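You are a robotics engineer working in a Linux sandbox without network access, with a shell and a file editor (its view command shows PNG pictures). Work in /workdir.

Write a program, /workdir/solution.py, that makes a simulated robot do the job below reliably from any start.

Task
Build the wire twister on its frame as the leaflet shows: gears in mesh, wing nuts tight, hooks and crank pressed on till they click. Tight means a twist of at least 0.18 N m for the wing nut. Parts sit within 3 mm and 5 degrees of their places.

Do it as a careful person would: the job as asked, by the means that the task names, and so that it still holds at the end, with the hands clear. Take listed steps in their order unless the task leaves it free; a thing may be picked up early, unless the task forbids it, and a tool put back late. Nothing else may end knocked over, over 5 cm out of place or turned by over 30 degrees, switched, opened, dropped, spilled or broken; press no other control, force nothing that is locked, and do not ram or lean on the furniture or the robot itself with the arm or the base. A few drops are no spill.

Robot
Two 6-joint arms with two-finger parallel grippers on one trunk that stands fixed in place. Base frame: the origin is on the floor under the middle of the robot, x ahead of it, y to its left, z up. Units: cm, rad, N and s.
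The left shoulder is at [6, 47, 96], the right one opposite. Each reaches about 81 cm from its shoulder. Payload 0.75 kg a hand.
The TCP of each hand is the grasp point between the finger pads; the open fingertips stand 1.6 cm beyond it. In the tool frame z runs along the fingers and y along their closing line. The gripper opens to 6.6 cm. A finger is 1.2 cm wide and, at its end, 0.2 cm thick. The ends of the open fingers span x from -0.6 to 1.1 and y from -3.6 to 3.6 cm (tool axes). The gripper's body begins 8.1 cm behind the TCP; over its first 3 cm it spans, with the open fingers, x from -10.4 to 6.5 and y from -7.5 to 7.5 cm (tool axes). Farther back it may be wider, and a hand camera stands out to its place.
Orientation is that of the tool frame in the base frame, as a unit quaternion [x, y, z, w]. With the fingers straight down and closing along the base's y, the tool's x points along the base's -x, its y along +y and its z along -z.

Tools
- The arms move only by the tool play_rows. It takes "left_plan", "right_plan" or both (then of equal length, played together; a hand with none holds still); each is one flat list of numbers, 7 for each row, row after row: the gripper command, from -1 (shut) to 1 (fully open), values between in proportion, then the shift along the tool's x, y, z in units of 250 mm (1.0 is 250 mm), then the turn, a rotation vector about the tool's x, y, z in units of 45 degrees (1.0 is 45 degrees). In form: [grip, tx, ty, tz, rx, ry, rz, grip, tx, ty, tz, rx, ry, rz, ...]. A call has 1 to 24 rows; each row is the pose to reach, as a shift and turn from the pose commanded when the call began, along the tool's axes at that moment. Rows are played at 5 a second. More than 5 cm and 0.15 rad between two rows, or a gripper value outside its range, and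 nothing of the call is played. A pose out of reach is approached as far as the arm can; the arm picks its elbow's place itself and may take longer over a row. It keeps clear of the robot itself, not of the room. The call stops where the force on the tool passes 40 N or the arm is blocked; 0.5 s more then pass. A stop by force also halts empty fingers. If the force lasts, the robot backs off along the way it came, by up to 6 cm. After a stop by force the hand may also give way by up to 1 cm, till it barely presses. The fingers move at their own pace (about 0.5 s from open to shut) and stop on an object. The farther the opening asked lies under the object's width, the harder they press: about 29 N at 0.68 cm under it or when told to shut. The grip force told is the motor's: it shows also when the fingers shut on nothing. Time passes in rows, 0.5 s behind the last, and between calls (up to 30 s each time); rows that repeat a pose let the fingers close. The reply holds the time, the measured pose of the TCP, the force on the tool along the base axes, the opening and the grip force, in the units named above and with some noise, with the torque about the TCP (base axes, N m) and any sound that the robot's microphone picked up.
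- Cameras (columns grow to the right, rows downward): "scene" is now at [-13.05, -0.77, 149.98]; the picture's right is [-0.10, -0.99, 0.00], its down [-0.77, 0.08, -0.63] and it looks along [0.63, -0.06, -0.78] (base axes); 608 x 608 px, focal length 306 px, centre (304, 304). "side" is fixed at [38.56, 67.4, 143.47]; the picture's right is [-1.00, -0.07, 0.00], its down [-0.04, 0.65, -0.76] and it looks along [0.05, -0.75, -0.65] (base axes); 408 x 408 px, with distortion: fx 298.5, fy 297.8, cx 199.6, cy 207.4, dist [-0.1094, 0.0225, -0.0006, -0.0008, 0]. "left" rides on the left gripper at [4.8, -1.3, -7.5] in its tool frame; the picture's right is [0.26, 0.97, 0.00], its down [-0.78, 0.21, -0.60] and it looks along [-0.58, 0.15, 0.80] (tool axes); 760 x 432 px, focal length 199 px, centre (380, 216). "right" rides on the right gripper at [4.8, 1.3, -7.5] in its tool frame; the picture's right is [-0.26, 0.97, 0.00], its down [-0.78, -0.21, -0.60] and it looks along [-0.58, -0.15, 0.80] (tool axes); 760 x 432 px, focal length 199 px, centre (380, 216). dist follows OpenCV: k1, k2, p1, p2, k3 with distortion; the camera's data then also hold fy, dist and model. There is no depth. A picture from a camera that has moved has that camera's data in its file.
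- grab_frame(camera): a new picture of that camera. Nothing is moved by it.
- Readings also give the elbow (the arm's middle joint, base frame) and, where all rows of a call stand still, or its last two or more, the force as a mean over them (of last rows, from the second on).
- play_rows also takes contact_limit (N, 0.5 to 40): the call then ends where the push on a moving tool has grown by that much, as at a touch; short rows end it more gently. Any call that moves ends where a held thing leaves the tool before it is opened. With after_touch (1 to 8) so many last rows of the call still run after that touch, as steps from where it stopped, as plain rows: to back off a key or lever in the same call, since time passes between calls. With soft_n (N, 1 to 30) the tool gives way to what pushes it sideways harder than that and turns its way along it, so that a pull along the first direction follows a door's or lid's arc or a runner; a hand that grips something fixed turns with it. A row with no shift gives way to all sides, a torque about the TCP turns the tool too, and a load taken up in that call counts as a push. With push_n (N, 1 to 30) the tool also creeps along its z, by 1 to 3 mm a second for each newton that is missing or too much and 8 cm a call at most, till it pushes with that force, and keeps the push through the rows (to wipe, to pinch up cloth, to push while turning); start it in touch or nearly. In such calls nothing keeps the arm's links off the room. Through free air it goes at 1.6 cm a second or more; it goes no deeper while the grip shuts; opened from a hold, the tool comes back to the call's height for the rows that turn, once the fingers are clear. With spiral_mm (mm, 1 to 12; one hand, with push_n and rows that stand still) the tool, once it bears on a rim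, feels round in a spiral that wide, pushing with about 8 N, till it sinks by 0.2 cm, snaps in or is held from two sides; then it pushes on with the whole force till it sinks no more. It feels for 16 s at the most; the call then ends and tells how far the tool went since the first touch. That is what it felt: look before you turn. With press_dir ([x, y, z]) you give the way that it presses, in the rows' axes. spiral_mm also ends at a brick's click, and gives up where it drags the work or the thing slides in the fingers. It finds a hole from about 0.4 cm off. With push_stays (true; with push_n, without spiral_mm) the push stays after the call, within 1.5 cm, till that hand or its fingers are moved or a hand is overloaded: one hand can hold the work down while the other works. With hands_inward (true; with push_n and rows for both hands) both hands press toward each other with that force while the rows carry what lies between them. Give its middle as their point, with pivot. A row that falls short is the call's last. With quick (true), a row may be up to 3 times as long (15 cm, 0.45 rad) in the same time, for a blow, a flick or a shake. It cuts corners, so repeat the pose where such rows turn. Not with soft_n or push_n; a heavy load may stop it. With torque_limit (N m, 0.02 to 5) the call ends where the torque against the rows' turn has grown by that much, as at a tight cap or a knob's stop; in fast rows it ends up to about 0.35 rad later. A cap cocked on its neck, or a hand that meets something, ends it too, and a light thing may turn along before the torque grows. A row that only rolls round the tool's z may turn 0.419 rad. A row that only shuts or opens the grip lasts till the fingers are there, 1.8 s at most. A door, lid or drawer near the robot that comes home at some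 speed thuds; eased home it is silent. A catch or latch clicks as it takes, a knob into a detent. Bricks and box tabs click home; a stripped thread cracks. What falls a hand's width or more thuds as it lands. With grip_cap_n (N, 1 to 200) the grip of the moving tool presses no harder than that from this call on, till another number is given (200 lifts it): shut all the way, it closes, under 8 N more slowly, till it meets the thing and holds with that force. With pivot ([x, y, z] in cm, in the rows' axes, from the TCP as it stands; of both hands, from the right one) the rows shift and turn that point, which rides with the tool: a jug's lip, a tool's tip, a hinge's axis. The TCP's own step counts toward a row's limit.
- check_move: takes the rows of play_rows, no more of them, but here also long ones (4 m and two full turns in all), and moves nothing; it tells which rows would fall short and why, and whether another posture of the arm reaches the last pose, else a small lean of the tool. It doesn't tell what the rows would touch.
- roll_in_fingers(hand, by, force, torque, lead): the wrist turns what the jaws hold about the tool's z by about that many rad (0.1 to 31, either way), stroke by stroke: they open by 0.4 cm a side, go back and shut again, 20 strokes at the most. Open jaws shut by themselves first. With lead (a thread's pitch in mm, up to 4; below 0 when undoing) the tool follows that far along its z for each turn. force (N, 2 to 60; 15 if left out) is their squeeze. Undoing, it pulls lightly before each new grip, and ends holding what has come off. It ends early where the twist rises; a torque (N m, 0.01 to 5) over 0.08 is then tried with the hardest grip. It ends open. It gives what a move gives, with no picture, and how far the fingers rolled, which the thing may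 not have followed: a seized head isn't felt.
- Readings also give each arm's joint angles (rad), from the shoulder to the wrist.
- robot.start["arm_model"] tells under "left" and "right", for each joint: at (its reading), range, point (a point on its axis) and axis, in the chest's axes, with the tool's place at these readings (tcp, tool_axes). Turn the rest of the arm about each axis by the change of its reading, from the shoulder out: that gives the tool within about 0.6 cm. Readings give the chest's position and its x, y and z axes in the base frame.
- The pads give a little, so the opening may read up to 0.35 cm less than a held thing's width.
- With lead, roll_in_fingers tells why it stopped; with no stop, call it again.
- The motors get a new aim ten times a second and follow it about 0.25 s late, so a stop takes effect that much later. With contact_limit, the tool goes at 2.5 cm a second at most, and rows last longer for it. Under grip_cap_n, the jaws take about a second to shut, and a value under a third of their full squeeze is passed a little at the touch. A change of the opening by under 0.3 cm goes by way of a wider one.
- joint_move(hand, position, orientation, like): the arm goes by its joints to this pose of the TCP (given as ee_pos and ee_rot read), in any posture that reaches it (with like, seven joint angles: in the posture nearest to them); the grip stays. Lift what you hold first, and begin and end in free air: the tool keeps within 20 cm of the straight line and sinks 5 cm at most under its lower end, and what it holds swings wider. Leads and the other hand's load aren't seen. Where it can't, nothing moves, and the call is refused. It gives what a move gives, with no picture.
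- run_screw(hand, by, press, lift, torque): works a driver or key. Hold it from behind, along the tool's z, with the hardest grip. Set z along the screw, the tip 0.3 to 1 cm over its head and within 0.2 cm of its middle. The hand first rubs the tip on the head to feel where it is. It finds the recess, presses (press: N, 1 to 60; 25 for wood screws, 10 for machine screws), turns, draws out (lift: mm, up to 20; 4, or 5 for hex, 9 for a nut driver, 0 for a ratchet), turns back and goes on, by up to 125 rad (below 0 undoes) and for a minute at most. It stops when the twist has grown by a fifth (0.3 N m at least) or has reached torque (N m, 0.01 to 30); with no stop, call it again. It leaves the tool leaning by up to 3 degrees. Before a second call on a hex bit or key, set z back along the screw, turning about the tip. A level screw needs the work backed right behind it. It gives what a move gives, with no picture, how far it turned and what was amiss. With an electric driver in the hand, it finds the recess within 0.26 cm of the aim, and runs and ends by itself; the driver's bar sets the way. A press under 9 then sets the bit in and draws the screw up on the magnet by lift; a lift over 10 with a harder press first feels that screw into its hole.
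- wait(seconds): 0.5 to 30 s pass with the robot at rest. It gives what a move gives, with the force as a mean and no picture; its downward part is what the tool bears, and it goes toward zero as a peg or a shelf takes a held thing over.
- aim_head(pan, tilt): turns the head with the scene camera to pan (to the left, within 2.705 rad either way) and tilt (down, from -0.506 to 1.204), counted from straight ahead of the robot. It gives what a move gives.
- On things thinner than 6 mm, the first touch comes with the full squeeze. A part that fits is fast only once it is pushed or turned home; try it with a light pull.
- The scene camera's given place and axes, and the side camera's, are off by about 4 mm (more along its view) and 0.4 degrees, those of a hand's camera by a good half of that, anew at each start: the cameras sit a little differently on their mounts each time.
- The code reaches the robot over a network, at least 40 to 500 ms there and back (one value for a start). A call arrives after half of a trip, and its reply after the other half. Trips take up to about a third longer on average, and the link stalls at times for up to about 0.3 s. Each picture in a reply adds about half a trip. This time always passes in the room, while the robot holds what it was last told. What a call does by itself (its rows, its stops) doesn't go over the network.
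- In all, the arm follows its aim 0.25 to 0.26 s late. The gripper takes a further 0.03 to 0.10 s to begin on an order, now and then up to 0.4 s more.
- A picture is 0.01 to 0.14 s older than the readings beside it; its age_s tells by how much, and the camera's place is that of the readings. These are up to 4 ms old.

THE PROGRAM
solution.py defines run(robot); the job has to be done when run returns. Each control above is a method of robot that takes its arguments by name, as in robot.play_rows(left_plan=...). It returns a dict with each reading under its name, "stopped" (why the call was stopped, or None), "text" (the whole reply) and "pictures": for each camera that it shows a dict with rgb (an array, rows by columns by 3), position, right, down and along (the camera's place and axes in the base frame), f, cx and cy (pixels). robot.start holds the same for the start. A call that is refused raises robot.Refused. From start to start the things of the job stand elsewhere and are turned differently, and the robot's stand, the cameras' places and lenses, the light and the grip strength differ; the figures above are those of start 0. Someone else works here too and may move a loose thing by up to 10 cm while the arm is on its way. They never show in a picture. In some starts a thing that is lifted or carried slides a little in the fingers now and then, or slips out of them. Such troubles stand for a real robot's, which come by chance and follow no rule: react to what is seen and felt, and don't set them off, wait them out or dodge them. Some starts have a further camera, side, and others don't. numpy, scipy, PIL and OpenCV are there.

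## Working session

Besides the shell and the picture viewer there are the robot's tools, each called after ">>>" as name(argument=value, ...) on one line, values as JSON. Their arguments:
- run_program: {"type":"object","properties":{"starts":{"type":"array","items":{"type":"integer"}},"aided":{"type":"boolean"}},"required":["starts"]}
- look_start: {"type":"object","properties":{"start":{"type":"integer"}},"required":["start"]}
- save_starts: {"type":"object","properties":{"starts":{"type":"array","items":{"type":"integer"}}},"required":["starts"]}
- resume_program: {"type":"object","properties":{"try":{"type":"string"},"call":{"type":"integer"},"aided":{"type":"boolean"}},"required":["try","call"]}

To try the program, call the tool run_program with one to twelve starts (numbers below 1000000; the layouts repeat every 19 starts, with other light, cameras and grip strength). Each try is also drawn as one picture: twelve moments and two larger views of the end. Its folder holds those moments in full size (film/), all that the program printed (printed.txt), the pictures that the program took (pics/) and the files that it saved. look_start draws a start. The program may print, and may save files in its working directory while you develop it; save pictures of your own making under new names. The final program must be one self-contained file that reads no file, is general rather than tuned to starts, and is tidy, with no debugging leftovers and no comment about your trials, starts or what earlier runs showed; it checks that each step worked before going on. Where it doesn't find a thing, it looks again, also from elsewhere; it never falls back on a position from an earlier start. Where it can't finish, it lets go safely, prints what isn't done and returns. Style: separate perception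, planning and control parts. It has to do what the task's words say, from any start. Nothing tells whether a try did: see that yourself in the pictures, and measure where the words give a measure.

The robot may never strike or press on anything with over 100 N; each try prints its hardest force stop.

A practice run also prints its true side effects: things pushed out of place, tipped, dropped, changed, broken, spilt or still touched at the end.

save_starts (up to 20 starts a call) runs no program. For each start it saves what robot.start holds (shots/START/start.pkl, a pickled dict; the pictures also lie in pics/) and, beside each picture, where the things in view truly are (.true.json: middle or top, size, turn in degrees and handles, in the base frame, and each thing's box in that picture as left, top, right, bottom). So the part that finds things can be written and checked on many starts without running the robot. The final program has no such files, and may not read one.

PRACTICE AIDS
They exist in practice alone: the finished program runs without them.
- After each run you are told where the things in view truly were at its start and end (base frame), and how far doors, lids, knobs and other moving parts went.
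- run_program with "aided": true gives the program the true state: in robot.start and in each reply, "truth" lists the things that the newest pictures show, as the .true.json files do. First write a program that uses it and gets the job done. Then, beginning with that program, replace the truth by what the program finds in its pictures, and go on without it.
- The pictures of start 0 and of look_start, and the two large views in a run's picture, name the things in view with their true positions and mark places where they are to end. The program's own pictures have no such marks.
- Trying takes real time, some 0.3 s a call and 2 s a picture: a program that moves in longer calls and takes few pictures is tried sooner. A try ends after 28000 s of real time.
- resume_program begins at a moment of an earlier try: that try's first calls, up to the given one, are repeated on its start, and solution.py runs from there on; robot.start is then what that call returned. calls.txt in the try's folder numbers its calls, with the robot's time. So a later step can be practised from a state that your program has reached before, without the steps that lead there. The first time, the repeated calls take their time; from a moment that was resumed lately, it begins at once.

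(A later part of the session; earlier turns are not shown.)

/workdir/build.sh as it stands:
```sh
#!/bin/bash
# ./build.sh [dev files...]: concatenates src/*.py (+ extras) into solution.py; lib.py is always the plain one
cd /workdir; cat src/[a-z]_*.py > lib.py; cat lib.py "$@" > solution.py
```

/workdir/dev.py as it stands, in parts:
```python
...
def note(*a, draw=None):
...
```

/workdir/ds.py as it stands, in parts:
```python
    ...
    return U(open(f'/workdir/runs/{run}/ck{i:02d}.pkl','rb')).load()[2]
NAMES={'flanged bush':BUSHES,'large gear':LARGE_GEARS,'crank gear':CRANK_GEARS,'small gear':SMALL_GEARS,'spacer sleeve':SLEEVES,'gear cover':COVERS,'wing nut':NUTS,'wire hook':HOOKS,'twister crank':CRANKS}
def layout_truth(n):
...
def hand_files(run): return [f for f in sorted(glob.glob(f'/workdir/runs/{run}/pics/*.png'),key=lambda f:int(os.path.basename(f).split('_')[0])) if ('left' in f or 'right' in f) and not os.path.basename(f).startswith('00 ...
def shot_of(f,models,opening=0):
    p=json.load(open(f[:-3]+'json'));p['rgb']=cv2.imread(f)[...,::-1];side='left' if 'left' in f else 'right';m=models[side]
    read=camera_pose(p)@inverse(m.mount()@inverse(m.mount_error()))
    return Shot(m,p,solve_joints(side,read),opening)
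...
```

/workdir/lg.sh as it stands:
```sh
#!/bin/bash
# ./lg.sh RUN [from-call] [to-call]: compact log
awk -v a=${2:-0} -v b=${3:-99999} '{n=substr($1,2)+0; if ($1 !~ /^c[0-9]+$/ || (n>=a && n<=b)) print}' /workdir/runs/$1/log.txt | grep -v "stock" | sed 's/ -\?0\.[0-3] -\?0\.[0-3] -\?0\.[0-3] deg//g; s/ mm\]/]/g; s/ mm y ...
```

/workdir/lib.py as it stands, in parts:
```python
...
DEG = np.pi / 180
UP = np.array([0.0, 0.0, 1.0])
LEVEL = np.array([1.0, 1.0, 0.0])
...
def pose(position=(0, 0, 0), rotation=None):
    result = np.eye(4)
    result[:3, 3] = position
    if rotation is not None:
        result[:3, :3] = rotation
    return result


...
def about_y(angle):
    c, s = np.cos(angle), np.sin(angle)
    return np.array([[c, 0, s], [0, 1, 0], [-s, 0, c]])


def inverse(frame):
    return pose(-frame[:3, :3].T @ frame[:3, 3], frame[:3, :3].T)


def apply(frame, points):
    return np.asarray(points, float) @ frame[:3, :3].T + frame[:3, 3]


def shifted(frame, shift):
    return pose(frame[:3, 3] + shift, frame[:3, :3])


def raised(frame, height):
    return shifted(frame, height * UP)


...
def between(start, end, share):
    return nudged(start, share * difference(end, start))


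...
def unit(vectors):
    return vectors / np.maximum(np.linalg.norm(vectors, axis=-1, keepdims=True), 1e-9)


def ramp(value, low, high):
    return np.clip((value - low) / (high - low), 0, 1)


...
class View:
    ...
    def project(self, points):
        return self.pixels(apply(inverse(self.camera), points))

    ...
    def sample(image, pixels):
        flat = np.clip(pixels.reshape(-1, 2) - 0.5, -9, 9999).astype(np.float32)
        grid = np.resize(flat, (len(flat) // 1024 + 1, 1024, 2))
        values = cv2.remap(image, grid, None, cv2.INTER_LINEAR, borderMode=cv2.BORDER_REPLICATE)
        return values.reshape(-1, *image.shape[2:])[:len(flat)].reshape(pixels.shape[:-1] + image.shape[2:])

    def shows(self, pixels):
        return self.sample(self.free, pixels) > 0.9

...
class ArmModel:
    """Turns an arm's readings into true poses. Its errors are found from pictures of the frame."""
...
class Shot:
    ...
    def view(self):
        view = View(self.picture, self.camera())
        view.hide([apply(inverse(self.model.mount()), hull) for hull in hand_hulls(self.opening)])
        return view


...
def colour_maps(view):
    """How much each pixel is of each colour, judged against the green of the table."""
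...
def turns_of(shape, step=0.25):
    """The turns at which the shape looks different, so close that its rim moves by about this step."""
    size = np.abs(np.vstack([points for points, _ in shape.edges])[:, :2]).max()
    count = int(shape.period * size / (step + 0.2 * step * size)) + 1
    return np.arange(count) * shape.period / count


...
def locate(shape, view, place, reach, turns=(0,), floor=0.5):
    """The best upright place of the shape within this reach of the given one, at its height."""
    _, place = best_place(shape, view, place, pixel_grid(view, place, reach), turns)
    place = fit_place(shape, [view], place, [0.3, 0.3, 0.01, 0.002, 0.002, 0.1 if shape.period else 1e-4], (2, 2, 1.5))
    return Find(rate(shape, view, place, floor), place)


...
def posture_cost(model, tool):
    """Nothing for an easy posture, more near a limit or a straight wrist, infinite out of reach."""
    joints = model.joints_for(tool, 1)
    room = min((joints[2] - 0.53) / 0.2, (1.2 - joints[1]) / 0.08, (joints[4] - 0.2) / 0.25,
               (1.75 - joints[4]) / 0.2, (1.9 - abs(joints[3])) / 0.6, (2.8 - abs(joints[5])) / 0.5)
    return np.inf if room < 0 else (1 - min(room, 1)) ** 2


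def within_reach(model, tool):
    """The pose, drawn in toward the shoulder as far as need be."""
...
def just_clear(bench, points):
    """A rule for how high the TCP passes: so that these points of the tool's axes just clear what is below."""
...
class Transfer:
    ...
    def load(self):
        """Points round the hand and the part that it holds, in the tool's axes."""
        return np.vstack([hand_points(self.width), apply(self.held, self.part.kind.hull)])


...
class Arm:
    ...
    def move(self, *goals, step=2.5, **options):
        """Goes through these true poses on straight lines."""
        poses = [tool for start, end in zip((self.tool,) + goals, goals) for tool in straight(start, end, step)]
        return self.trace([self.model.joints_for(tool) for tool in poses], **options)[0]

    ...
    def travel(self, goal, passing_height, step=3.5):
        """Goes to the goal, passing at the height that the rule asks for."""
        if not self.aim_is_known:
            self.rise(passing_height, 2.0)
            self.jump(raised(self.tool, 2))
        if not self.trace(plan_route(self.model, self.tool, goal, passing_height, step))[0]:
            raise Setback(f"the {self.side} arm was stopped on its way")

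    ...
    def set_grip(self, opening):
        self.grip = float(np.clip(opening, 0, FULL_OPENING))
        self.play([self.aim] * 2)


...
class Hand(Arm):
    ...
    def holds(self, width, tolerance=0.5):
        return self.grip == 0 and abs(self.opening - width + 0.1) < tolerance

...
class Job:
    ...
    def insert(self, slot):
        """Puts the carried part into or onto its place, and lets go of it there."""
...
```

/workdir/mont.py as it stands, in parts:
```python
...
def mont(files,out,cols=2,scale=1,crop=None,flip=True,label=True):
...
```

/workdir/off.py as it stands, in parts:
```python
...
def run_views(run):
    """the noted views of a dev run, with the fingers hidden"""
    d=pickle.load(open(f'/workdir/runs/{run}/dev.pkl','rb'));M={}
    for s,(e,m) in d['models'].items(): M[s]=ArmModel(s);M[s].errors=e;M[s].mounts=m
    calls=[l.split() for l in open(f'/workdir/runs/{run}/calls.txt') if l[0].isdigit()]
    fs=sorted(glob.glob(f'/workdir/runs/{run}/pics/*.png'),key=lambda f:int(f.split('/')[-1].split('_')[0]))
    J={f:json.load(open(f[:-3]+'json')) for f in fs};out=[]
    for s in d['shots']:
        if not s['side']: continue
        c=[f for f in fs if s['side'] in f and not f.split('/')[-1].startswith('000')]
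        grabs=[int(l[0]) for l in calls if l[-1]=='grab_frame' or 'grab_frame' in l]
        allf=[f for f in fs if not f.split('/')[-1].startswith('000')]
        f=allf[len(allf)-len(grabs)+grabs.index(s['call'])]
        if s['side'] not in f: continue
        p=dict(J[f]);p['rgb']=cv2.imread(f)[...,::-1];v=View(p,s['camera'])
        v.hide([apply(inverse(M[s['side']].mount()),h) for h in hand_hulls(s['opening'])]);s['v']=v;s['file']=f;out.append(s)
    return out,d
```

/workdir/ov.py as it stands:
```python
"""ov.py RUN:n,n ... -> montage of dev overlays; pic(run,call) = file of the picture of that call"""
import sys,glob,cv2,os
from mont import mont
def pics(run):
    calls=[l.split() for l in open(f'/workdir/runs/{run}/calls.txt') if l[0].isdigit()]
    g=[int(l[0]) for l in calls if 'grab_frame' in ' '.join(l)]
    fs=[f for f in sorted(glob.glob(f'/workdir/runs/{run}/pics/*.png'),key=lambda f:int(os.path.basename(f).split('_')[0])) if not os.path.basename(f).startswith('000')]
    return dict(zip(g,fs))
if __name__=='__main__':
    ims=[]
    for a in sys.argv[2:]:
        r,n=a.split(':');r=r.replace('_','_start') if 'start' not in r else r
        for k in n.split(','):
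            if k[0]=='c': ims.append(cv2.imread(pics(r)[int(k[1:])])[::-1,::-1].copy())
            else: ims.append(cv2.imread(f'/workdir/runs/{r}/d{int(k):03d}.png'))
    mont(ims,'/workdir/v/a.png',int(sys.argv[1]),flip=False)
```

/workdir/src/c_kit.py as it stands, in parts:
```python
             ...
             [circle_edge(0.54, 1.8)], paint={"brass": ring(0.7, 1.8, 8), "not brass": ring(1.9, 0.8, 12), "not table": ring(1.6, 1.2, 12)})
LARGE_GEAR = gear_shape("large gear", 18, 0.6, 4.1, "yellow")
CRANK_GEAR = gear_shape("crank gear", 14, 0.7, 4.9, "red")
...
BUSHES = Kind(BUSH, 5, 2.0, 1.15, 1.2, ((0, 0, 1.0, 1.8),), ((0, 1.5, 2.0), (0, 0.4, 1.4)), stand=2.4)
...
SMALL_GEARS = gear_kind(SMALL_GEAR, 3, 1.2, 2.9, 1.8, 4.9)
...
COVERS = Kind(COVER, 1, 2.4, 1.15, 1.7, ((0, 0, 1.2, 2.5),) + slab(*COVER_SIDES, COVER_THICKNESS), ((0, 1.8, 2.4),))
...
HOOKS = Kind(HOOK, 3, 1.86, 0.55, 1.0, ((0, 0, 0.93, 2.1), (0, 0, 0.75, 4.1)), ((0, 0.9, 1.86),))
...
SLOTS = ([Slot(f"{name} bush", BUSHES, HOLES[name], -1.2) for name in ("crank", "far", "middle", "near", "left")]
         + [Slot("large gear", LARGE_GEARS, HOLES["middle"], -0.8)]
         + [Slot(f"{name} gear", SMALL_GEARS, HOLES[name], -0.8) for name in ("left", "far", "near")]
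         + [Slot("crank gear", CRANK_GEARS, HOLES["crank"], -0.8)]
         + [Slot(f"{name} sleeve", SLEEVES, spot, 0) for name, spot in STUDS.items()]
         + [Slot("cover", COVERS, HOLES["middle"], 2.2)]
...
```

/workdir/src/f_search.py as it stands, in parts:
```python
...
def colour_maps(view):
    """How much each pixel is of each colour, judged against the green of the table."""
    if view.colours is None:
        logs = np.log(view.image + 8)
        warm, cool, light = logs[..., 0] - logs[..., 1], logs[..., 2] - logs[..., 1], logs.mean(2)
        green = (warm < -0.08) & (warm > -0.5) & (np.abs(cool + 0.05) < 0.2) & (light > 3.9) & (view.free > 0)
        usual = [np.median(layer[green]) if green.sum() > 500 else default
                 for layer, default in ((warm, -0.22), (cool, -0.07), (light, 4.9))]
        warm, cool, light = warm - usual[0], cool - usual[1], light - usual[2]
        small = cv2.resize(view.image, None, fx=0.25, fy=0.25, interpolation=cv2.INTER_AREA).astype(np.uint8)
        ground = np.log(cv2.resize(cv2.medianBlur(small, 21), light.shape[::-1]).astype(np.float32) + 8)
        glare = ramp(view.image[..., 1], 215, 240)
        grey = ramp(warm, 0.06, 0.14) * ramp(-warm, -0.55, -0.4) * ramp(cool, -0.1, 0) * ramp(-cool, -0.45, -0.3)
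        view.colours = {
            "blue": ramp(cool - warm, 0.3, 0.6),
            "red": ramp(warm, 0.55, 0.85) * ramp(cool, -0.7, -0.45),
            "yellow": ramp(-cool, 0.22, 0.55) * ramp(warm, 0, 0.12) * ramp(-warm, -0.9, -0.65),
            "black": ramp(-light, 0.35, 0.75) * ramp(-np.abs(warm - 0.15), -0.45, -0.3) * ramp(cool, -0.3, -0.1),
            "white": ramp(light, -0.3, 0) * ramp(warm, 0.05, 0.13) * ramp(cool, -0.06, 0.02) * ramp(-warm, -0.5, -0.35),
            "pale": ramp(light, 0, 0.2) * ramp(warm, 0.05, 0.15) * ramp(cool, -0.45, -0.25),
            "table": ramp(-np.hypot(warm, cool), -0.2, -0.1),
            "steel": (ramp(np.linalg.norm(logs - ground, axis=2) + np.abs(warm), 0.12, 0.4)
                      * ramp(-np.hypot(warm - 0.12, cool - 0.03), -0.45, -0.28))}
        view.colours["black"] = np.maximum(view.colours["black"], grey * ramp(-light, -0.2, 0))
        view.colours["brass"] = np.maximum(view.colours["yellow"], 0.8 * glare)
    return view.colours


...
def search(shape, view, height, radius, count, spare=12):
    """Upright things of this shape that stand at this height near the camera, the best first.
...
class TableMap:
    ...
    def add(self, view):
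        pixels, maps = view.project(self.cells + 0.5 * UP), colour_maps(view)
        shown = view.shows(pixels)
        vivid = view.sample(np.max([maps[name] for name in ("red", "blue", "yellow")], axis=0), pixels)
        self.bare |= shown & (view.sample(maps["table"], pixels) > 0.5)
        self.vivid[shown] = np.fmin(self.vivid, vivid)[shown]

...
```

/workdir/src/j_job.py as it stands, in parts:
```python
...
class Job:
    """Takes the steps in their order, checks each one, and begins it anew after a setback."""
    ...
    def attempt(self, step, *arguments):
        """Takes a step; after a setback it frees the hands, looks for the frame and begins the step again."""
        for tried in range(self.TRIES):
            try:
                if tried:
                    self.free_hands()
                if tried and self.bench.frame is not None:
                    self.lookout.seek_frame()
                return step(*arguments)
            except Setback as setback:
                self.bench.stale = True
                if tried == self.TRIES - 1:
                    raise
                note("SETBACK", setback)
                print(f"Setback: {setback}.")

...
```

View /workdir/v/a.png

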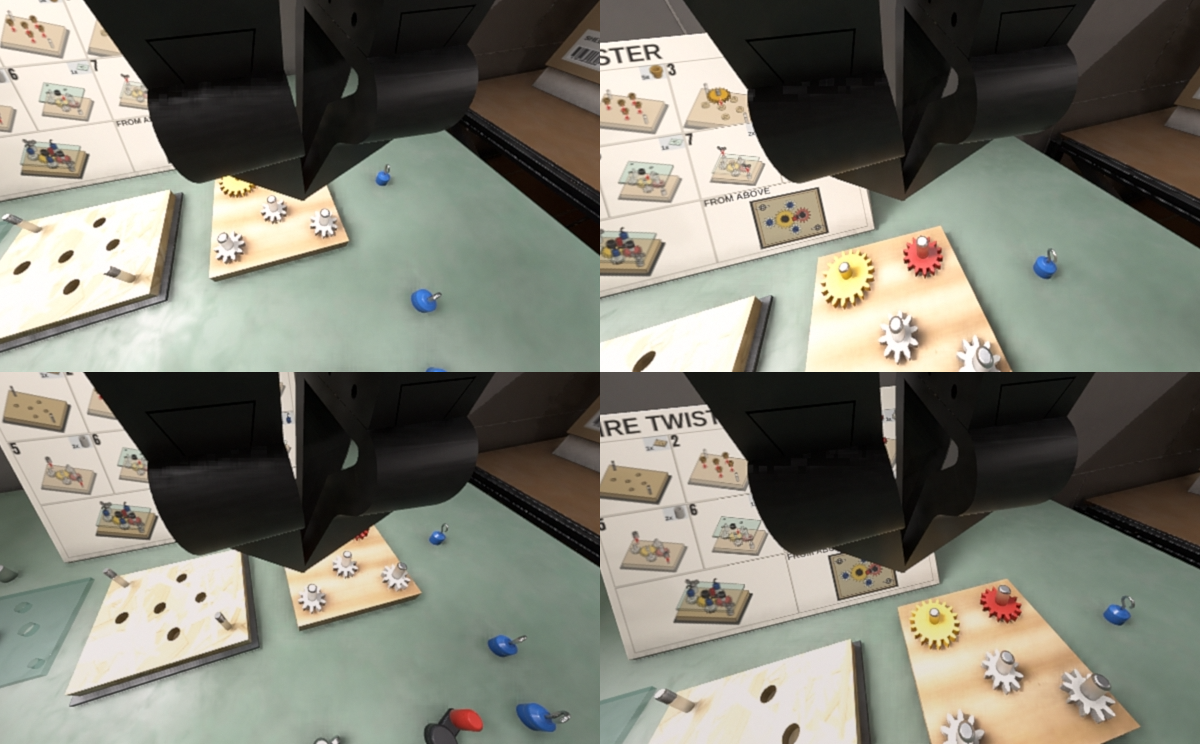

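```bash
cd /workdir && cat > /tmp/s4.py <<'E'
import sys;sys.path.insert(0,'/workdir')
from ds import *
import ds
def shots_of(run):
    d=pickle.load(open(f'runs/{run}/dev.pkl','rb'));M={}
    for s,(e,m) in d['models'].items(): M[s]=ArmModel(s);M[s].errors=e;M[s].mounts=m
    return [shot_of(f,M) for f in hand_files(run)[14:20]],d
if __name__=='__main__':
  for run in sorted(glob.glob('runs/033_start*')+glob.glob('runs/035_start4[15]')):
    run=run[5:];S,d=shots_of(run)
    g=[s for s in d['shots'] if s['shape']=='large gear' and s['tag']=='look']
    if not g: continue
    pl=g[0]['place'];out=run
    for s in S[1:3]:
        v=s.view();maps=colour_maps(v);logs=np.log(v.image+8);warm,cool,light=logs[...,0]-logs[...,1],logs[...,2]-logs[...,1],logs.mean(2)
        green = (warm < -0.08) & (warm > -0.5) & (np.abs(cool + 0.05) < 0.2) & (light > 3.9) & (v.free > 0)
        warm-=np.median(warm[green]);cool-=np.median(cool[green])
        o=''
        for name,pts in LARGE_GEAR.paint.items():
            px=v.project(apply(pl,pts));ok=v.shows(px)
            if ok.sum()<6: o='';break
            o+=' w%.2f c%.2f y%.2f G%d'%tuple(np.median(v.sample(m,px)[ok]) for m in (warm,cool,maps['yellow'],v.image[...,1].copy()))
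        if o: out+=' |'+o+' e%.2f'%locate(LARGE_GEAR,v,pl,.6,turns_of(LARGE_GEAR),1).score
    print(out.replace('0.','.'))
E
python3 /tmp/s4.py
```

```text
033_start33 | w.26 c-.75 y1.00 G218 w.27 c-.13 y.00 G171 e1.09
033_start34 | w.21 c-.61 y1.00 G242 w.27 c-.16 y.00 G211 e.96
033_start35 | w.20 c-.52 y.91 G223 w.24 c-.11 y.00 G184 e1.09
033_start36 | w.26 c-.75 y1.00 G207 w.28 c-.13 y.00 G162 e1.13
033_start37 | w.18 c-.48 y.77 G236 w.23 c-.10 y.00 G193 e1.04
033_start38 | w.29 c-.77 y1.00 G205 w.28 c-.13 y.00 G170 e1.12
033_start39 | w.26 c-.60 y1.00 G213 w.26 c-.10 y.00 G168 e1.07
033_start40 | w.16 c-.62 y1.00 G248 w.25 c-.16 y.00 G201 e1.04
033_start42 | w.18 c-.47 y.75 G250 w.24 c-.11 y.00 G214 e.89
033_start43 | w.23 c-.79 y1.00 G250 w.29 c-.16 y.00 G197 e1.19
035_start41 | w.12 c-.22 y.01 G252 w.14 c-.04 y.00 G227 e.98
035_start45 | w.25 c-.69 y1.00 G215 w.27 c-.13 y.00 G174 e1.13
```

```bash
cd /workdir && python3 - <<'E'
def sub(f,a,b,n=1):
    s=open(f).read(); assert s.count(a)==n,(f,a,s.count(a)); open(f,'w').write(s.replace(a,b))
F='src/f_search.py'
sub(F,'''            "yellow": ramp(-cool, 0.22, 0.55) * ramp(warm, 0, 0.12) * ramp(-warm, -0.9, -0.65),
''','''            "yellow": ramp(-cool, 0.22, 0.55) * golden,
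            "lemon": ramp(-cool, 0.22 - 0.13 * glare, 0.55 - 0.3 * glare) * golden,
''')
sub(F,'''        glare = ramp(view.image[..., 1], 215, 240)
''','''        glare, golden = ramp(view.image[..., 1], 215, 240), ramp(warm, 0, 0.12) * ramp(-warm, -0.9, -0.65)
''')
sub('src/c_kit.py','"yellow"','"lemon"',2)
sub('src/j_job.py',"                self.bench.stale = True\n","                self.bench.stale |= self.carried is None\n")
E
./build.sh dev.py; cat > /tmp/s5.py <<'E'
import sys;sys.path.insert(0,'/workdir');sys.path.insert(0,'/tmp')
from s4 import *
for run in ('035_start41','035_start40','033_start42','033_start37'):
    S,d=shots_of(run)
    print(run,[[(round(f.score,2),f.place[:2,3].round()) for f in search(LARGE_GEAR,s.view(),74.65,32,1)] for s in S[1:4]])
E
python3 /tmp/s5.py
cat > /tmp/x_inject.py <<'E'

_carry = Job.carry; _RNG = []; _DONE = set(); _ODDS = {BUSHES: .4, SMALL_GEARS: .7, HOOKS: .7}
def _drop_carry(job, place, height):
    slot, tr = SLOTS[len(job.done)], job.carried; hand = job.hands[tr.side]
    if not _RNG: _RNG.append(np.random.default_rng(int(abs(hand.robot.start["left_ee_pos"][0]) * 100) + 1))
    rng = _RNG[0]
    if slot not in _DONE and place[2, 3] > job.bench.table + .5:
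        _DONE.add(slot)
        if rng.random() < _ODDS.get(slot.kind, .95) and hand.holds(tr.width):
            goal = raised(place @ inverse(tr.held), height); rule = just_clear(job.bench, tr.load())
            share = rng.choice([0, rng.uniform(.25, .6), rng.uniform(.6, .95), 1], p=[.15, .3, .35, .2])
            tool = between(hand.tool, goal, share); kick = 0
            if rng.random() < .5 and slot.kind is not COVERS:
                for k in (-40, -30, 30, -20, 20):
                    t = tool @ pose(rotation=about_y(-k * DEG))
                    if posture_cost(hand.model, raised(t, 3)) < 1 and t[2, 2] < -.68: tool, kick = t, k; break
            if share: tool = raised(tool, max(0, rule(tool) - tool[2, 3]))
            way = unit((goal - hand.tool)[:3, 3] * LEVEL)
            hand.travel(within_reach(hand.model, tool), rule, 2.5)
            note("INJECT", slot.name, share, kick, (hand.tool @ tr.held)[:3, 3])
            hand.grip = tr.width + 1.6; hand.move(within_reach(hand.model, shifted(hand.tool, 1.5 * way * (0 < share < 1) + 1.0 * UP)), step=1.5)
            hand.move(raised(hand.tool, 2.5)); hand.set_grip(0)
    return _carry(job, place, height)
Job.carry = _drop_carry
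E
./build.sh dev.py /tmp/x_inject.py; python3 -c "import solution"
```

```text
035_start41 [[], [(np.float64(0.81), array([ 63., -23.]))], []]
035_start40 [[], [(np.float64(0.97), array([ 67., -23.]))], []]
033_start42 [[], [(np.float64(0.89), array([ 65., -23.]))], []]
033_start37 [[], [(np.float64(1.03), array([ 65., -22.]))], [(np.float64(0.09), array([33.,  8.])), (np.float64(0.07), array([30.,  4.]))]]
```

>>> run_program(starts=[47,48,49,50], aided=true)

```text
start 47: the program ran to its end; ended at 1936 s after 721 calls; force stops 0; side effects: none; picture: runs/036_start47/film.png
truly, at the start (base frame, cm): flanged bush middle [40.6, 20.0, 75.5], turned -93.0 degrees; flanged bush middle [40.3, 15.0, 75.5], turned -93.0 degrees; flanged bush middle [40.1, 10.0, 75.5], turned -93.0 degrees; flanged bush middle [39.8, 5.0, 75.5], turned -93.0 degrees; flanged bush middle [39.6, 0.0, 75.5], turned -93.0 degrees; large gear middle [68.0, -24.5, 76.6], turned -84.0 degrees; small gear middle [58.1, -24.1, 77.0], turned -84.0 degrees; small gear middle [62.1, -29.5, 77.0], turned -84.0 degrees; small gear middle [59.3, -35.7, 77.0], turned -84.0 degrees; crank gear middle [68.9, -33.3, 77.0], turned -84.0 degrees; spacer sleeve middle [46.9, 15.8, 75.1], turned -112.0 degrees; spacer sleeve middle [63.0, 32.5, 75.1], turned -91.0 degrees; gear cover middle [57.8, 16.3, 75.2], turned -92.0 degrees; wing nut middle [44.3, -11.9, 75.0], turned -95.0 degrees; wing nut middle [46.6, -19.9, 75.0], turned -138.0 degrees; wire hook middle [47.7, -45.7, 76.1], turned -81.0 degrees
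truly, at the end (base frame, cm): flanged bush middle [56.5, 0.7, 76.3], turned -76.0 degrees; flanged bush middle [52.8, -5.7, 76.3], turned -146.0 degrees; flanged bush middle [56.5, -3.5, 76.3], turned -113.0 degrees; flanged bush middle [60.2, -5.7, 76.3], turned -112.0 degrees; flanged bush middle [56.5, -8.4, 76.3], turned -113.0 degrees; large gear middle [56.5, -3.5, 77.8], turned -12.0 degrees; small gear middle [60.2, -5.7, 78.2], turned -44.0 degrees; small gear middle [56.5, 0.8, 78.2], turned -30.0 degrees; small gear middle [52.9, -5.6, 78.2], turned -53.0 degrees; crank gear middle [56.5, -8.4, 78.2], turned 3.0 degrees; spacer sleeve middle [61.2, 1.5, 77.7], turned -85.0 degrees; spacer sleeve middle [61.8, 12.2, 75.9], turned -133.0 degrees; gear cover middle [57.8, 16.3, 75.2], turned -92.0 degrees; wing nut middle [44.3, -11.9, 75.0], turned -95.0 degrees; wing nut middle [46.6, -19.9, 75.0], turned -138.0 degrees; wire hook middle [47.7, -45.7, 76.1], turned -81.0 degrees
Setback: a bush has slipped out of the fingers.
Setback: a bush has slipped out of the fingers.
Setback: a large gear has slipped out of the fingers.
Setback: a small gear has slipped out of the fingers.
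Setback: a crank gear has slipped out of the fingers.
Setback: a sleeve has slipped out of the fingers.
Setback: no hand can take hold of a sleeve.
Setback: no hand can take hold of a sleeve.
Setback: no hand can take hold of a sleeve.
Setback: no hand can take hold of a sleeve.
Setback: no hand can take hold of a sleeve.
Setback: no hand can take hold of a sleeve.
Setback: no hand can take hold of a sleeve.
Giving up: no hand can take hold of a sleeve
Not done: near sleeve, cover, near wing nut, far wing nut, left hook, far hook, near hook, crank.

start 48: the program ran to its end; ended at 3451 s after 1124 calls; force stops 0; side effects: none; picture: runs/036_start48/film.png
truly, at the start (base frame, cm): flanged bush middle [36.1, 28.7, 75.5], turned -78.0 degrees; flanged bush middle [37.1, 23.8, 75.5], turned -78.0 degrees; flanged bush middle [38.2, 18.9, 75.5], turned -78.0 degrees; flanged bush middle [39.2, 14.0, 75.5], turned -78.0 degrees; flanged bush middle [40.2, 9.1, 75.5], turned -78.0 degrees; large gear middle [69.7, -24.4, 76.6], turned -89.0 degrees; small gear middle [59.9, -23.3, 77.0], turned -89.0 degrees; small gear middle [63.4, -29.0, 77.0], turned -89.0 degrees; small gear middle [60.2, -34.9, 77.0], turned -89.0 degrees; crank gear middle [69.9, -33.2, 77.0], turned -89.0 degrees; spacer sleeve middle [50.1, 17.6, 75.1], turned -107.0 degrees; spacer sleeve middle [57.8, 32.9, 75.1], turned -59.0 degrees; gear cover middle [60.9, 16.6, 75.2], turned -97.0 degrees; wing nut middle [34.9, -14.8, 75.0], turned -86.0 degrees; wing nut middle [49.9, -23.3, 75.0], turned -81.0 degrees; wire hook middle [46.5, -34.9, 76.1], turned -113.0 degrees
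truly, at the end (base frame, cm): flanged bush middle [56.5, 0.8, 76.3], turned -126.0 degrees; flanged bush middle [52.8, -5.6, 76.3], turned 11.0 degrees; flanged bush middle [56.5, -3.5, 76.3], turned -100.0 degrees; flanged bush middle [60.2, -5.7, 76.3], turned -101.0 degrees; flanged bush middle [56.5, -8.4, 76.3], turned -99.0 degrees; large gear middle [56.5, -3.5, 77.8], turned -67.0 degrees; small gear middle [42.2, -4.3, 75.5], turned -141.0 degrees; small gear middle [56.6, 0.8, 78.2], turned 102.0 degrees; small gear middle [60.2, -5.7, 78.2], turned -91.0 degrees; crank gear middle [70.1, -33.6, 77.0], turned -86.0 degrees; spacer sleeve middle [50.1, 17.6, 75.1], turned -107.0 degrees; spacer sleeve middle [57.8, 32.9, 75.1], turned -59.0 degrees; gear cover middle [60.9, 16.6, 75.2], turned -97.0 degrees; wing nut middle [34.9, -14.8, 75.0], turned -86.0 degrees; wing nut middle [49.9, -23.3, 75.0], turned -81.0 degrees; wire hook middle [46.5, -34.9, 76.1], turned -113.0 degrees
Setback: a bush has slipped out of the fingers.
Setback: a bush has slipped out of the fingers.
Setback: a bush is not where it was seen.
Setback: a large gear has slipped out of the fingers.
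Setback: a small gear has slipped out of the fingers.
Setback: the fingers do not get round a small gear.
Setback: a small gear has slipped out of the fingers.
Setback: a small gear has slipped out of the fingers.
Setback: no hand can take hold of a small gear.
Setback: no hand can take hold of a small gear.
Setback: no hand can take hold of a small gear.
Setback: no hand can take hold of a small gear.
Setback: no hand can take hold of a small gear.
Setback: no hand can take hold of a small gear.
Giving up: no hand can take hold of a small gear
Not done: near gear, crank gear, far sleeve, near sleeve, cover, near wing nut, far wing nut, left hook, far hook, near hook, crank.

start 49: the program ran to its end; ended at 3413 s after 1196 calls; force stops 0; side effects: none; picture: runs/036_start49/film.png
truly, at the start (base frame, cm): flanged bush middle [35.2, 14.4, 75.5], turned -73.0 degrees; flanged bush middle [36.7, 9.6, 75.5], turned -73.0 degrees; flanged bush middle [38.1, 4.8, 75.5], turned -73.0 degrees; flanged bush middle [39.5, 0.0, 75.5], turned -73.0 degrees; flanged bush middle [40.9, -4.8, 75.5], turned -73.0 degrees; large gear middle [69.8, -25.1, 76.6], turned -99.0 degrees; small gear middle [60.3, -22.2, 77.0], turned -99.0 degrees; small gear middle [62.8, -28.5, 77.0], turned -99.0 degrees; small gear middle [58.6, -33.7, 77.0], turned -99.0 degrees; crank gear middle [68.5, -33.8, 77.0], turned -99.0 degrees; spacer sleeve middle [46.6, 24.6, 75.1], turned -128.0 degrees; spacer sleeve middle [63.5, 29.9, 75.1], turned -128.0 degrees; gear cover middle [56.0, 15.8, 75.2], turned -93.0 degrees; wing nut middle [37.1, -11.2, 75.0], turned -48.0 degrees; wing nut middle [43.6, -16.8, 75.0], turned -133.0 degrees; wire hook middle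 [55.6, -46.4, 76.1], turned -73.0 degrees
truly, at the end (base frame, cm): flanged bush middle [56.9, 14.3, 76.3], turned -110.0 degrees; flanged bush middle [60.3, 7.8, 76.3], turned -101.0 degrees; flanged bush middle [56.6, 5.2, 76.3], turned -99.0 degrees; flanged bush middle [56.7, 10.0, 76.3], turned -89.0 degrees; flanged bush middle [53.0, 8.0, 76.3], turned -82.0 degrees; large gear middle [56.7, 10.0, 77.8], turned -72.0 degrees; small gear middle [60.3, 7.8, 78.2], turned -82.0 degrees; small gear middle [56.9, 14.3, 78.2], turned -74.0 degrees; small gear middle [53.0, 8.0, 78.2], turned -92.0 degrees; crank gear middle [56.6, 5.2, 78.2], turned -29.0 degrees; spacer sleeve middle [51.7, 2.0, 77.7], turned -12.0 degrees; spacer sleeve middle [61.6, 14.9, 77.7], turned 23.0 degrees; gear cover middle [56.7, 8.6, 80.0], turned -92.0 degrees; wing nut middle [51.7, 2.0, 80.6], turned -58.0 degrees; wing nut middle [41.1, -3.7, 75.9], turned 104.0 degrees; wire hook middle [55.6, -46.4, 76.1], turned -73.0 degrees
Setback: a bush has slipped out of the fingers.
Setback: a large gear has slipped out of the fingers.
Setback: a small gear has slipped out of the fingers.
Setback: a small gear has slipped out of the fingers.
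Setback: a crank gear has slipped out of the fingers.
Setback: a sleeve has slipped out of the fingers.
Setback: a sleeve has slipped out of the fingers.
Setback: the fingers have missed a sleeve.
Setback: a sleeve is not where it was seen.
Setback: a cover has slipped out of the fingers.
Setback: a wing nut has slipped out of the fingers.
Setback: a wing nut has slipped out of the fingers.
Setback: the right arm was stopped on its way.
Setback: no hand can take hold of a wing nut.
Setback: no hand can take hold of a wing nut.
Setback: no hand can take hold of a wing nut.
Setback: no hand can take hold of a wing nut.
Setback: no hand can take hold of a wing nut.
Giving up: no hand can take hold of a wing nut
Not done: far wing nut, left hook, far hook, near hook, crank.

start 50: the program ran to its end; ended at 2423 s after 988 calls; force stops 0; side effects: none; picture: runs/036_start50/film.png
truly, at the start (base frame, cm): flanged bush middle [33.9, 24.3, 75.5], turned -81.0 degrees; flanged bush middle [34.7, 19.4, 75.5], turned -81.0 degrees; flanged bush middle [35.5, 14.4, 75.5], turned -81.0 degrees; flanged bush middle [36.3, 9.5, 75.5], turned -81.0 degrees; flanged bush middle [37.1, 4.6, 75.5], turned -81.0 degrees; large gear middle [66.9, -23.8, 76.6], turned -96.0 degrees; small gear middle [57.3, -21.4, 77.0], turned -96.0 degrees; small gear middle [60.1, -27.5, 77.0], turned -96.0 degrees; small gear middle [56.1, -32.9, 77.0], turned -96.0 degrees; crank gear middle [66.0, -32.6, 77.0], turned -96.0 degrees; spacer sleeve middle [46.2, 29.2, 75.1], turned -116.0 degrees; spacer sleeve middle [44.6, 15.0, 75.1], turned -79.0 degrees; gear cover middle [56.0, 15.6, 75.2], turned -95.0 degrees; wing nut middle [42.1, -22.7, 75.0], turned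 -102.0 degrees; wing nut middle [35.2, -22.5, 75.0], turned -108.0 degrees; wire hook middle [46.3, -43.7, 76.1], turned -53.0 degrees
truly, at the end (base frame, cm): flanged bush middle [49.6, 5.9, 74.9], turned -21.0 degrees; flanged bush middle [52.7, -5.8, 76.3], turned -46.0 degrees; flanged bush middle [60.1, -5.7, 76.3], turned -105.0 degrees; flanged bush middle [56.5, -8.5, 76.3], turned -74.0 degrees; flanged bush middle [56.4, -3.6, 76.3], turned 119.0 degrees; large gear middle [66.9, -23.8, 76.6], turned -96.0 degrees; small gear middle [57.3, -21.4, 77.0], turned -96.0 degrees; small gear middle [60.1, -27.5, 77.0], turned -96.0 degrees; small gear middle [56.1, -32.9, 77.0], turned -96.0 degrees; crank gear middle [66.0, -32.6, 77.0], turned -96.0 degrees; spacer sleeve middle [46.2, 29.2, 75.1], turned -116.0 degrees; spacer sleeve middle [44.6, 15.0, 75.1], turned -79.0 degrees; gear cover middle [56.0, 15.6, 75.2], turned -95.0 degrees; wing nut middle [42.1, -22.7, 75.0], turned -102.0 degrees; wing nut middle [35.2, -22.5, 75.0], turned -108.0 degrees; wire hook middle [46.3, -43.7, 76.1], turned -53.0 degrees
Setback: a bush is not where it was seen.
Setback: a bush is not where it was seen.
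Setback: a bush has slipped out of the fingers.
Setback: a bush has slipped out of the fingers.
Setback: a bush has slipped out of the fingers.
Setback: the fingers do not get round a bush.
Setback: the fingers do not get round a bush.
Setback: the fingers do not get round a bush.
Setback: the fingers do not get round a bush.
Setback: the fingers do not get round a bush.
Setback: the fingers do not get round a bush.
Giving up: the fingers do not get round a bush
Not done: left bush, large gear, left gear, far gear, near gear, crank gear, far sleeve, near sleeve, cover, near wing nut, far wing nut, left hook, far hook, near hook, crank.
```

```bash
cd /workdir; cat > f.sh <<'E'
#!/bin/bash
# compact recovery log: ./f.sh RUN [from to]
./lg.sh "$@" | grep -v "^c[0-9]* \(frame [.0-9]\|mouth\|lowered\|pressed\|large \|drawn\|rubbed\|wiggled\|fork\|swung\|on stud\|held\|CHECK\|slot\)\|held thing left\|torque grew" | awk '{k=$1 $2 $4; if (k!=p) print; p=k}' | sed 's/ mm yaw -\?[0-9]*//; s/ has slipped out of the fingers/ slipped/' | cut -c1-165
E
chmod +x f.sh; ./f.sh 036_start47 | tail -22 | head -10; echo; ./f.sh 036_start48 | awk '/INJECT near gear/{f=1} f' | head -42
```

```text
c510 hover .70 [.5 .1 .1] #110 T(-1.1 2.2 -.8)
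c513 closed 1.64 [1.3 -.3 1.5] [ .97 -.06 2.02]
c515 INJECT far sleeve .66 0 [61.93 11.85 79.97]
c518 SETBACK a sleeve slipped
c534 hints sleeve [61.9 10.38 76.07] ((.28 [61.9 2.88 77.37]) (.24 [62.9 11.88 76.77]) (.23 [65.65 21.38 82.77]) (.20 [59.15 10.88 79.77]))
c541 stray .28 .60 67.97 [62.22 5.22 75.03] #112
c548 stray .25 .50 73.80 [63.84 13.08 74.83] #118
c548 stray .20 .58 26.91 [61.25 12.5 81.5 ] #121 T(5.5 -3.0 -67.0)
c555 stray .15 .65 44.00 [67.69 19.66 81.32] #124
c555 stray .08 .29 82.73 [62.05 21.15 74.14] #127

c754 INJECT near gear .61 30 [48.59 -3.69 78.78]
c757 SETBACK a small gear slipped
c769 hints small gear [50.34 -3.99 75.95] ((.37 [43.09 -4.24 76.05]) (.27 [51.09 -8.74 76.65]) (.25 [50.59 -2.99 78.45]) (.21 [53.09 -1.74 74.85]))
c777 stray .40 .55 120.23 [44.7 -4.17 76.8 ] #129
c777 stray .08 .31 179.34 [47.18 -4.1 84.38] #132
c785 stray .21 .37 157.04 [54.04 -8.44 81.98] #135
c785 stray .14 .49 21.70 [52.08 -4.73 77.66] #138
c792 stray .20 .42 62.55 [48.98 -.64 75.85] #141
c851 hints small gear [50.34 -3.99 75.95] ((.36 [42.59 -3.99 76.65]) (.24 [50.84 -8.99 77.25]) (.22 [50.59 -2.74 78.45]) (.20 [ 51.09 -12.49 76.05]))
c859 stray .44 .68 119.81 [44.72 -4.13 76.77] #147
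c859 stray .13 .39 57.37 [46.01 -6.59 79.03] #150
c866 stray .17 .38 156.01 [54.34 -8.16 82.07] #153
c866 stray .14 .32 133.87 [56.66 -8.93 77.94] #156
c873 stray .21 .43 62.17 [48.96 -.65 75.93] #159
c873 stray .16 .49 141.86 [55.08 -2.82 77.59] #162 T(14.2 -6.8 -17.9 tilt 0)
c881 hints small gear [ 49. -12. 75.95] ((.32 [43.25 -4.25 74.85]) (.30 [50.25 -9.5 77.85]) (.29 [ 50.75 -12.5 76.65]) (.27 [ 55. -13. 76.65]))
c889 stray .26 .49 62.45 [ 49.46 -12.05 74.85] #165
c889 stray .16 .51 46.22 [ 55.23 -14.39 75.07] #168
c898 hints small gear [49. 6. 75.95] ((.26 [42.75 -4. 76.65]) (.25 [51. 3. 76.65]) (.22 [59.25 2.5 77.25]) (.22 [53.75 2.75 76.05]))
c905 stray .19 .36 .00 [51.26 .49 81.67] #171
c905 stray .10 .59 145.41 [55.71 -2.62 77.52] #174 T(7.9 -8.8 -17.2 tilt 0)
c912 stray .28 .33 109.59 [58.95 1.43 76.69] #177
c912 stray .26 .61 94.86 [62.2 3.94 83.46] #180
c921 hints small gear [ 67. -12. 75.95] ((.26 [77. -6.5 76.05]) (.25 [ 77.5 -24.25 74.85]) (.22 [76.75 -9. 76.05]) (.21 [ 62.5 -12.25 76.05]))
c929 stray .17 .73 115.79 [74.12 -2.7 80.54] #183
c929 stray .15 .70 115.57 [72.65 -4.64 80.61] #186
c938 stray .36 1.25 32.10 [ 76.6 -22.02 72.98] #189
c938 SETBACK no hand can take hold of a small gear
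c971 SETBACK no hand can take hold of a small gear
c1005 SETBACK no hand can take hold of a small gear
c1039 SETBACK no hand can take hold of a small gear
c1073 SETBACK no hand can take hold of a small gear
c1107 SETBACK no hand can take hold of a small gear
c1123 GAVE UP no hand can take hold of a small gear
```

```bash
cd /workdir && ./f.sh 036_start49 | awk '/INJECT far wing/{f=1} f' | head -16; echo; ./f.sh 036_start50 | awk '/INJECT left bush/{f=1} f' | head -36
```

```text
c1049 INJECT far wing nut .33 0 [42.34 .8 77.61]
c1052 SETBACK a wing nut slipped
c1064 hints wing nut [43.41 1.68 75.93] ((.40 [44.66 -1.57 74.83]) (.40 [41.41 2.68 81.43]) (.36 [49.16 .43 74.83]) (.33 [41.66 -4.57 75.43]))
c1074 stray .32 1.01 116.99 [44.15 -1.02 74.99] #241 T(11.5 -2.8 -15.9 tilt 117)
c1074 PLAN wing nut right [128. -8.78 11.03] 7.39 [44.15 -1.02 74.99] False
c1077 look .71 [0 0 .0] #244 T(11.5 -2.8 -15.9 tilt 117)
c1079 hover .87 [-.3 .2 .4 mm .0 .0 -.8 deg] #245 T(11.8 -3.0 -16.3 tilt 117)
c1082 closed 3.49 [-.5 .4 -.7] [1.45 .03 .68]
c1083 LANDING [ 35.34 -10.85 74.73] 73.97 [111.91 54. ]
c1084 SETBACK the right arm was stopped on its way
c1100 hints wing nut [39.26 -5.2 75.93] ((.41 [39.26 -5.7 74.83]) (.39 [42.01 -4.95 74.83]) (.30 [45.26 -2.7 82.63]) (.28 [48.76 -.45 74.83]))
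c1108 stray .38 .87 84.00 [39.4 -6.39 74.41] #247
c1108 SETBACK no hand can take hold of a wing nut
c1127 SETBACK no hand can take hold of a wing nut
c1144 SETBACK no hand can take hold of a wing nut
c1161 SETBACK no hand can take hold of a wing nut

c430 INJECT left bush .74 0 [50.46 6.98 78.36]
c433 SETBACK a bush slipped
c449 hints bush [51.61 6.11 75.94] ((.56 [49.36 5.86 74.84]) (.28 [59.61 2.61 76.64]) (.27 [53.36 3.11 76.64]) (.22 [61.11 -1.14 77.24]))
c457 stray .65 1.01 74.16 [49.9 6.94 74.6 ] #59 T(-3.0 -10.4 -11.0 tilt 75)
c459 PLAN bush right [ 39. -106.11 35.99] 3.75 [49.9 6.94 74.6 ] [56.57 .92 75.34]
c462 look .97 [-.5 -.1 0] #62 T(-2.5 -10.2 -11.0 tilt 75)
c464 hover 1.05 [.3 .4 -1.0] #63 T(-2.8 -10.6 -9.9 tilt 75)
c478 SETBACK the fingers do not get round a bush
c490 hints bush [49.88 6.96 75.94] ((.54 [49.38 5.96 74.84]) (.28 [51.13 3.21 76.64]) (.24 [59.63 2.71 76.64]) (.22 [54.38 2.71 76.04]))
c498 stray .66 .97 73.43 [49.92 6.91 74.58] #65 T(-3.2 -10.1 -10.8 tilt 75)
c532 PLAN bush right [ 39. -106.35 35.36] 6.77 [49.92 6.91 74.58] [56.54 .92 75.34]
c535 look 1.04 [-.4 .2 0] #68 T(-2.8 -10.3 -10.8 tilt 75)
c537 hover 1.08 [.2 .4 -1.0] #69 T(-3.0 -10.7 -9.8 tilt 75)
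c551 SETBACK the fingers do not get round a bush
c563 hints bush [49.9 6.97 75.94] ((.54 [49.4 5.97 74.84]) (.25 [53.65 2.97 76.64]) (.24 [59.65 2.22 76.64]) (.22 [51.15 .97 82.64]))
c571 stray .66 1.01 73.48 [49.9 6.9 74.58] #71 T(-3.0 -10.0 -10.8 tilt 75)
c623 PLAN bush right [ 39. -106.22 35.38] 9.76 [49.9 6.9 74.58] [56.53 .91 75.34]
c626 look 1.04 [-.4 .1 0] #74 T(-2.6 -10.1 -10.8 tilt 75)
c628 hover 1.05 [.3 .4 -1.1] #75 T(-3.0 -10.5 -9.7 tilt 75)
c642 SETBACK the fingers do not get round a bush
c654 hints bush [49.9 6.95 75.94] ((.55 [49.4 5.95 74.84]) (.28 [51.4 2.95 76.64]) (.24 [59.65 2.7 76.64]) (.22 [54.15 2.7 76.04]))
c662 stray .64 .96 74.81 [49.94 6.92 74.57] #77 T(-3.4 -10.2 -11.7 tilt 75)
c714 PLAN bush right [ 39. -105.92 36.56] 12.80 [49.94 6.92 74.57] [56.51 .89 75.34]
c717 look 1.10 [-.2 .4 0] #80 T(-3.2 -10.6 -11.7 tilt 75)
c719 hover 1.09 [.1 0 -.4] #81 T(-3.2 -10.6 -11.3 tilt 75)
c731 SETBACK the fingers do not get round a bush
c743 hints bush [49.92 6.96 75.94] ((.54 [49.42 5.96 74.84]) (.26 [51.17 2.96 76.64]) (.24 [59.42 2.96 76.64]) (.22 [54.17 2.96 77.24]))
c751 stray .65 1.01 73.35 [49.94 6.86 74.54] #83 T(-3.4 -9.6 -11.4 tilt 75)
c803 PLAN bush right [ 39. -106.36 35.28] 15.81 [49.94 6.86 74.54] [56.48 .88 75.34]
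c806 look .99 [-.1 .5 0] #86 T(-3.3 -10.1 -11.4 tilt 75)
c808 hover 1.06 [.0 .3 -.7] #87 T(-3.3 -10.4 -10.7 tilt 75)
c822 SETBACK the fingers do not get round a bush
c834 hints bush [49.93 6.94 75.94] ((.53 [49.18 5.94 74.84]) (.25 [53.43 2.94 76.64]) (.22 [50.43 -.31 77.24]) (.21 [50.93 3.19 79.04]))
c842 stray .65 1.00 73.67 [49.93 6.88 74.54] #89 T(-3.3 -9.8 -11.4 tilt 75)
c894 PLAN bush right [ 39. -106.18 35.54] 18.80 [49.93 6.88 74.54] [56.41 .84 75.34]
c897 look 1.09 [-.3 .4 0] #92 T(-3.0 -10.1 -11.4 tilt 75)
```

```bash
cd /workdir && ./f.sh 036_start47 | grep -A4 "^c555 stray .08" | tail -4; ./f.sh 036_start47 | grep -B3 -m1 "no hand"; grep "^c108[34]" runs/036_start49/log.txt | cut -c1-300; python3 - <<'E'
import sys;sys.path.insert(0,'/workdir')
from ov import *
def c(run,k,box):
    P=pics(run);k=min(P,key=lambda j:abs(j-k));im=cv2.imread(P[k])[::-1,::-1].copy()[box[2]:box[3],box[0]:box[1]];cv2.putText(im,'%s c%d'%(run[-2:],k),(2,12),0,.45,(0,255,255),1);return cv2.resize(im,(420,336),interpolation=3)
B=(230,530,150,390)
ims=[c('036_start47',k,B) for k in (530,534,544,548)]+[c('036_start48',k,B) for k in (772,775,777,938)]+[c('036_start50',k,B) for k in (457,462,464)]+[c('036_start49',1108,B)]
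mont(ims,'v/a.png',4,flip=False)
E
```

```text
c588 PLAN sleeve left [ 42. -77.37 42. ] 2.18 [47.02 15.67 74.07] [61.12 1.33 76.68]
c591 look .62 [-.7 1.1 0] #130 T(-.5 .2 -.7)
c593 hover .69 [.2 -1.3 -.2] #131 T(-.7 1.5 -.5)
c596 closed 1.67 [.4 -.3 .3] [1.11 .03 2.06]
c591 look .62 [-.7 1.1 0] #130 T(-.5 .2 -.7)
c593 hover .69 [.2 -1.3 -.2] #131 T(-.7 1.5 -.5)
c596 closed 1.67 [.4 -.3 .3] [1.11 .03 2.06]
c607 SETBACK no hand can take hold of a sleeve
c1083 LANDING [ 35.34 -10.85  74.73] 73.97 [111.91  54.  ]
c1084   TEXT play_rows stopped in row 14 (right hand): the held thing left the tool; the commanded pose is now the measured one
c1084 SETBACK the right arm was stopped on its way
```

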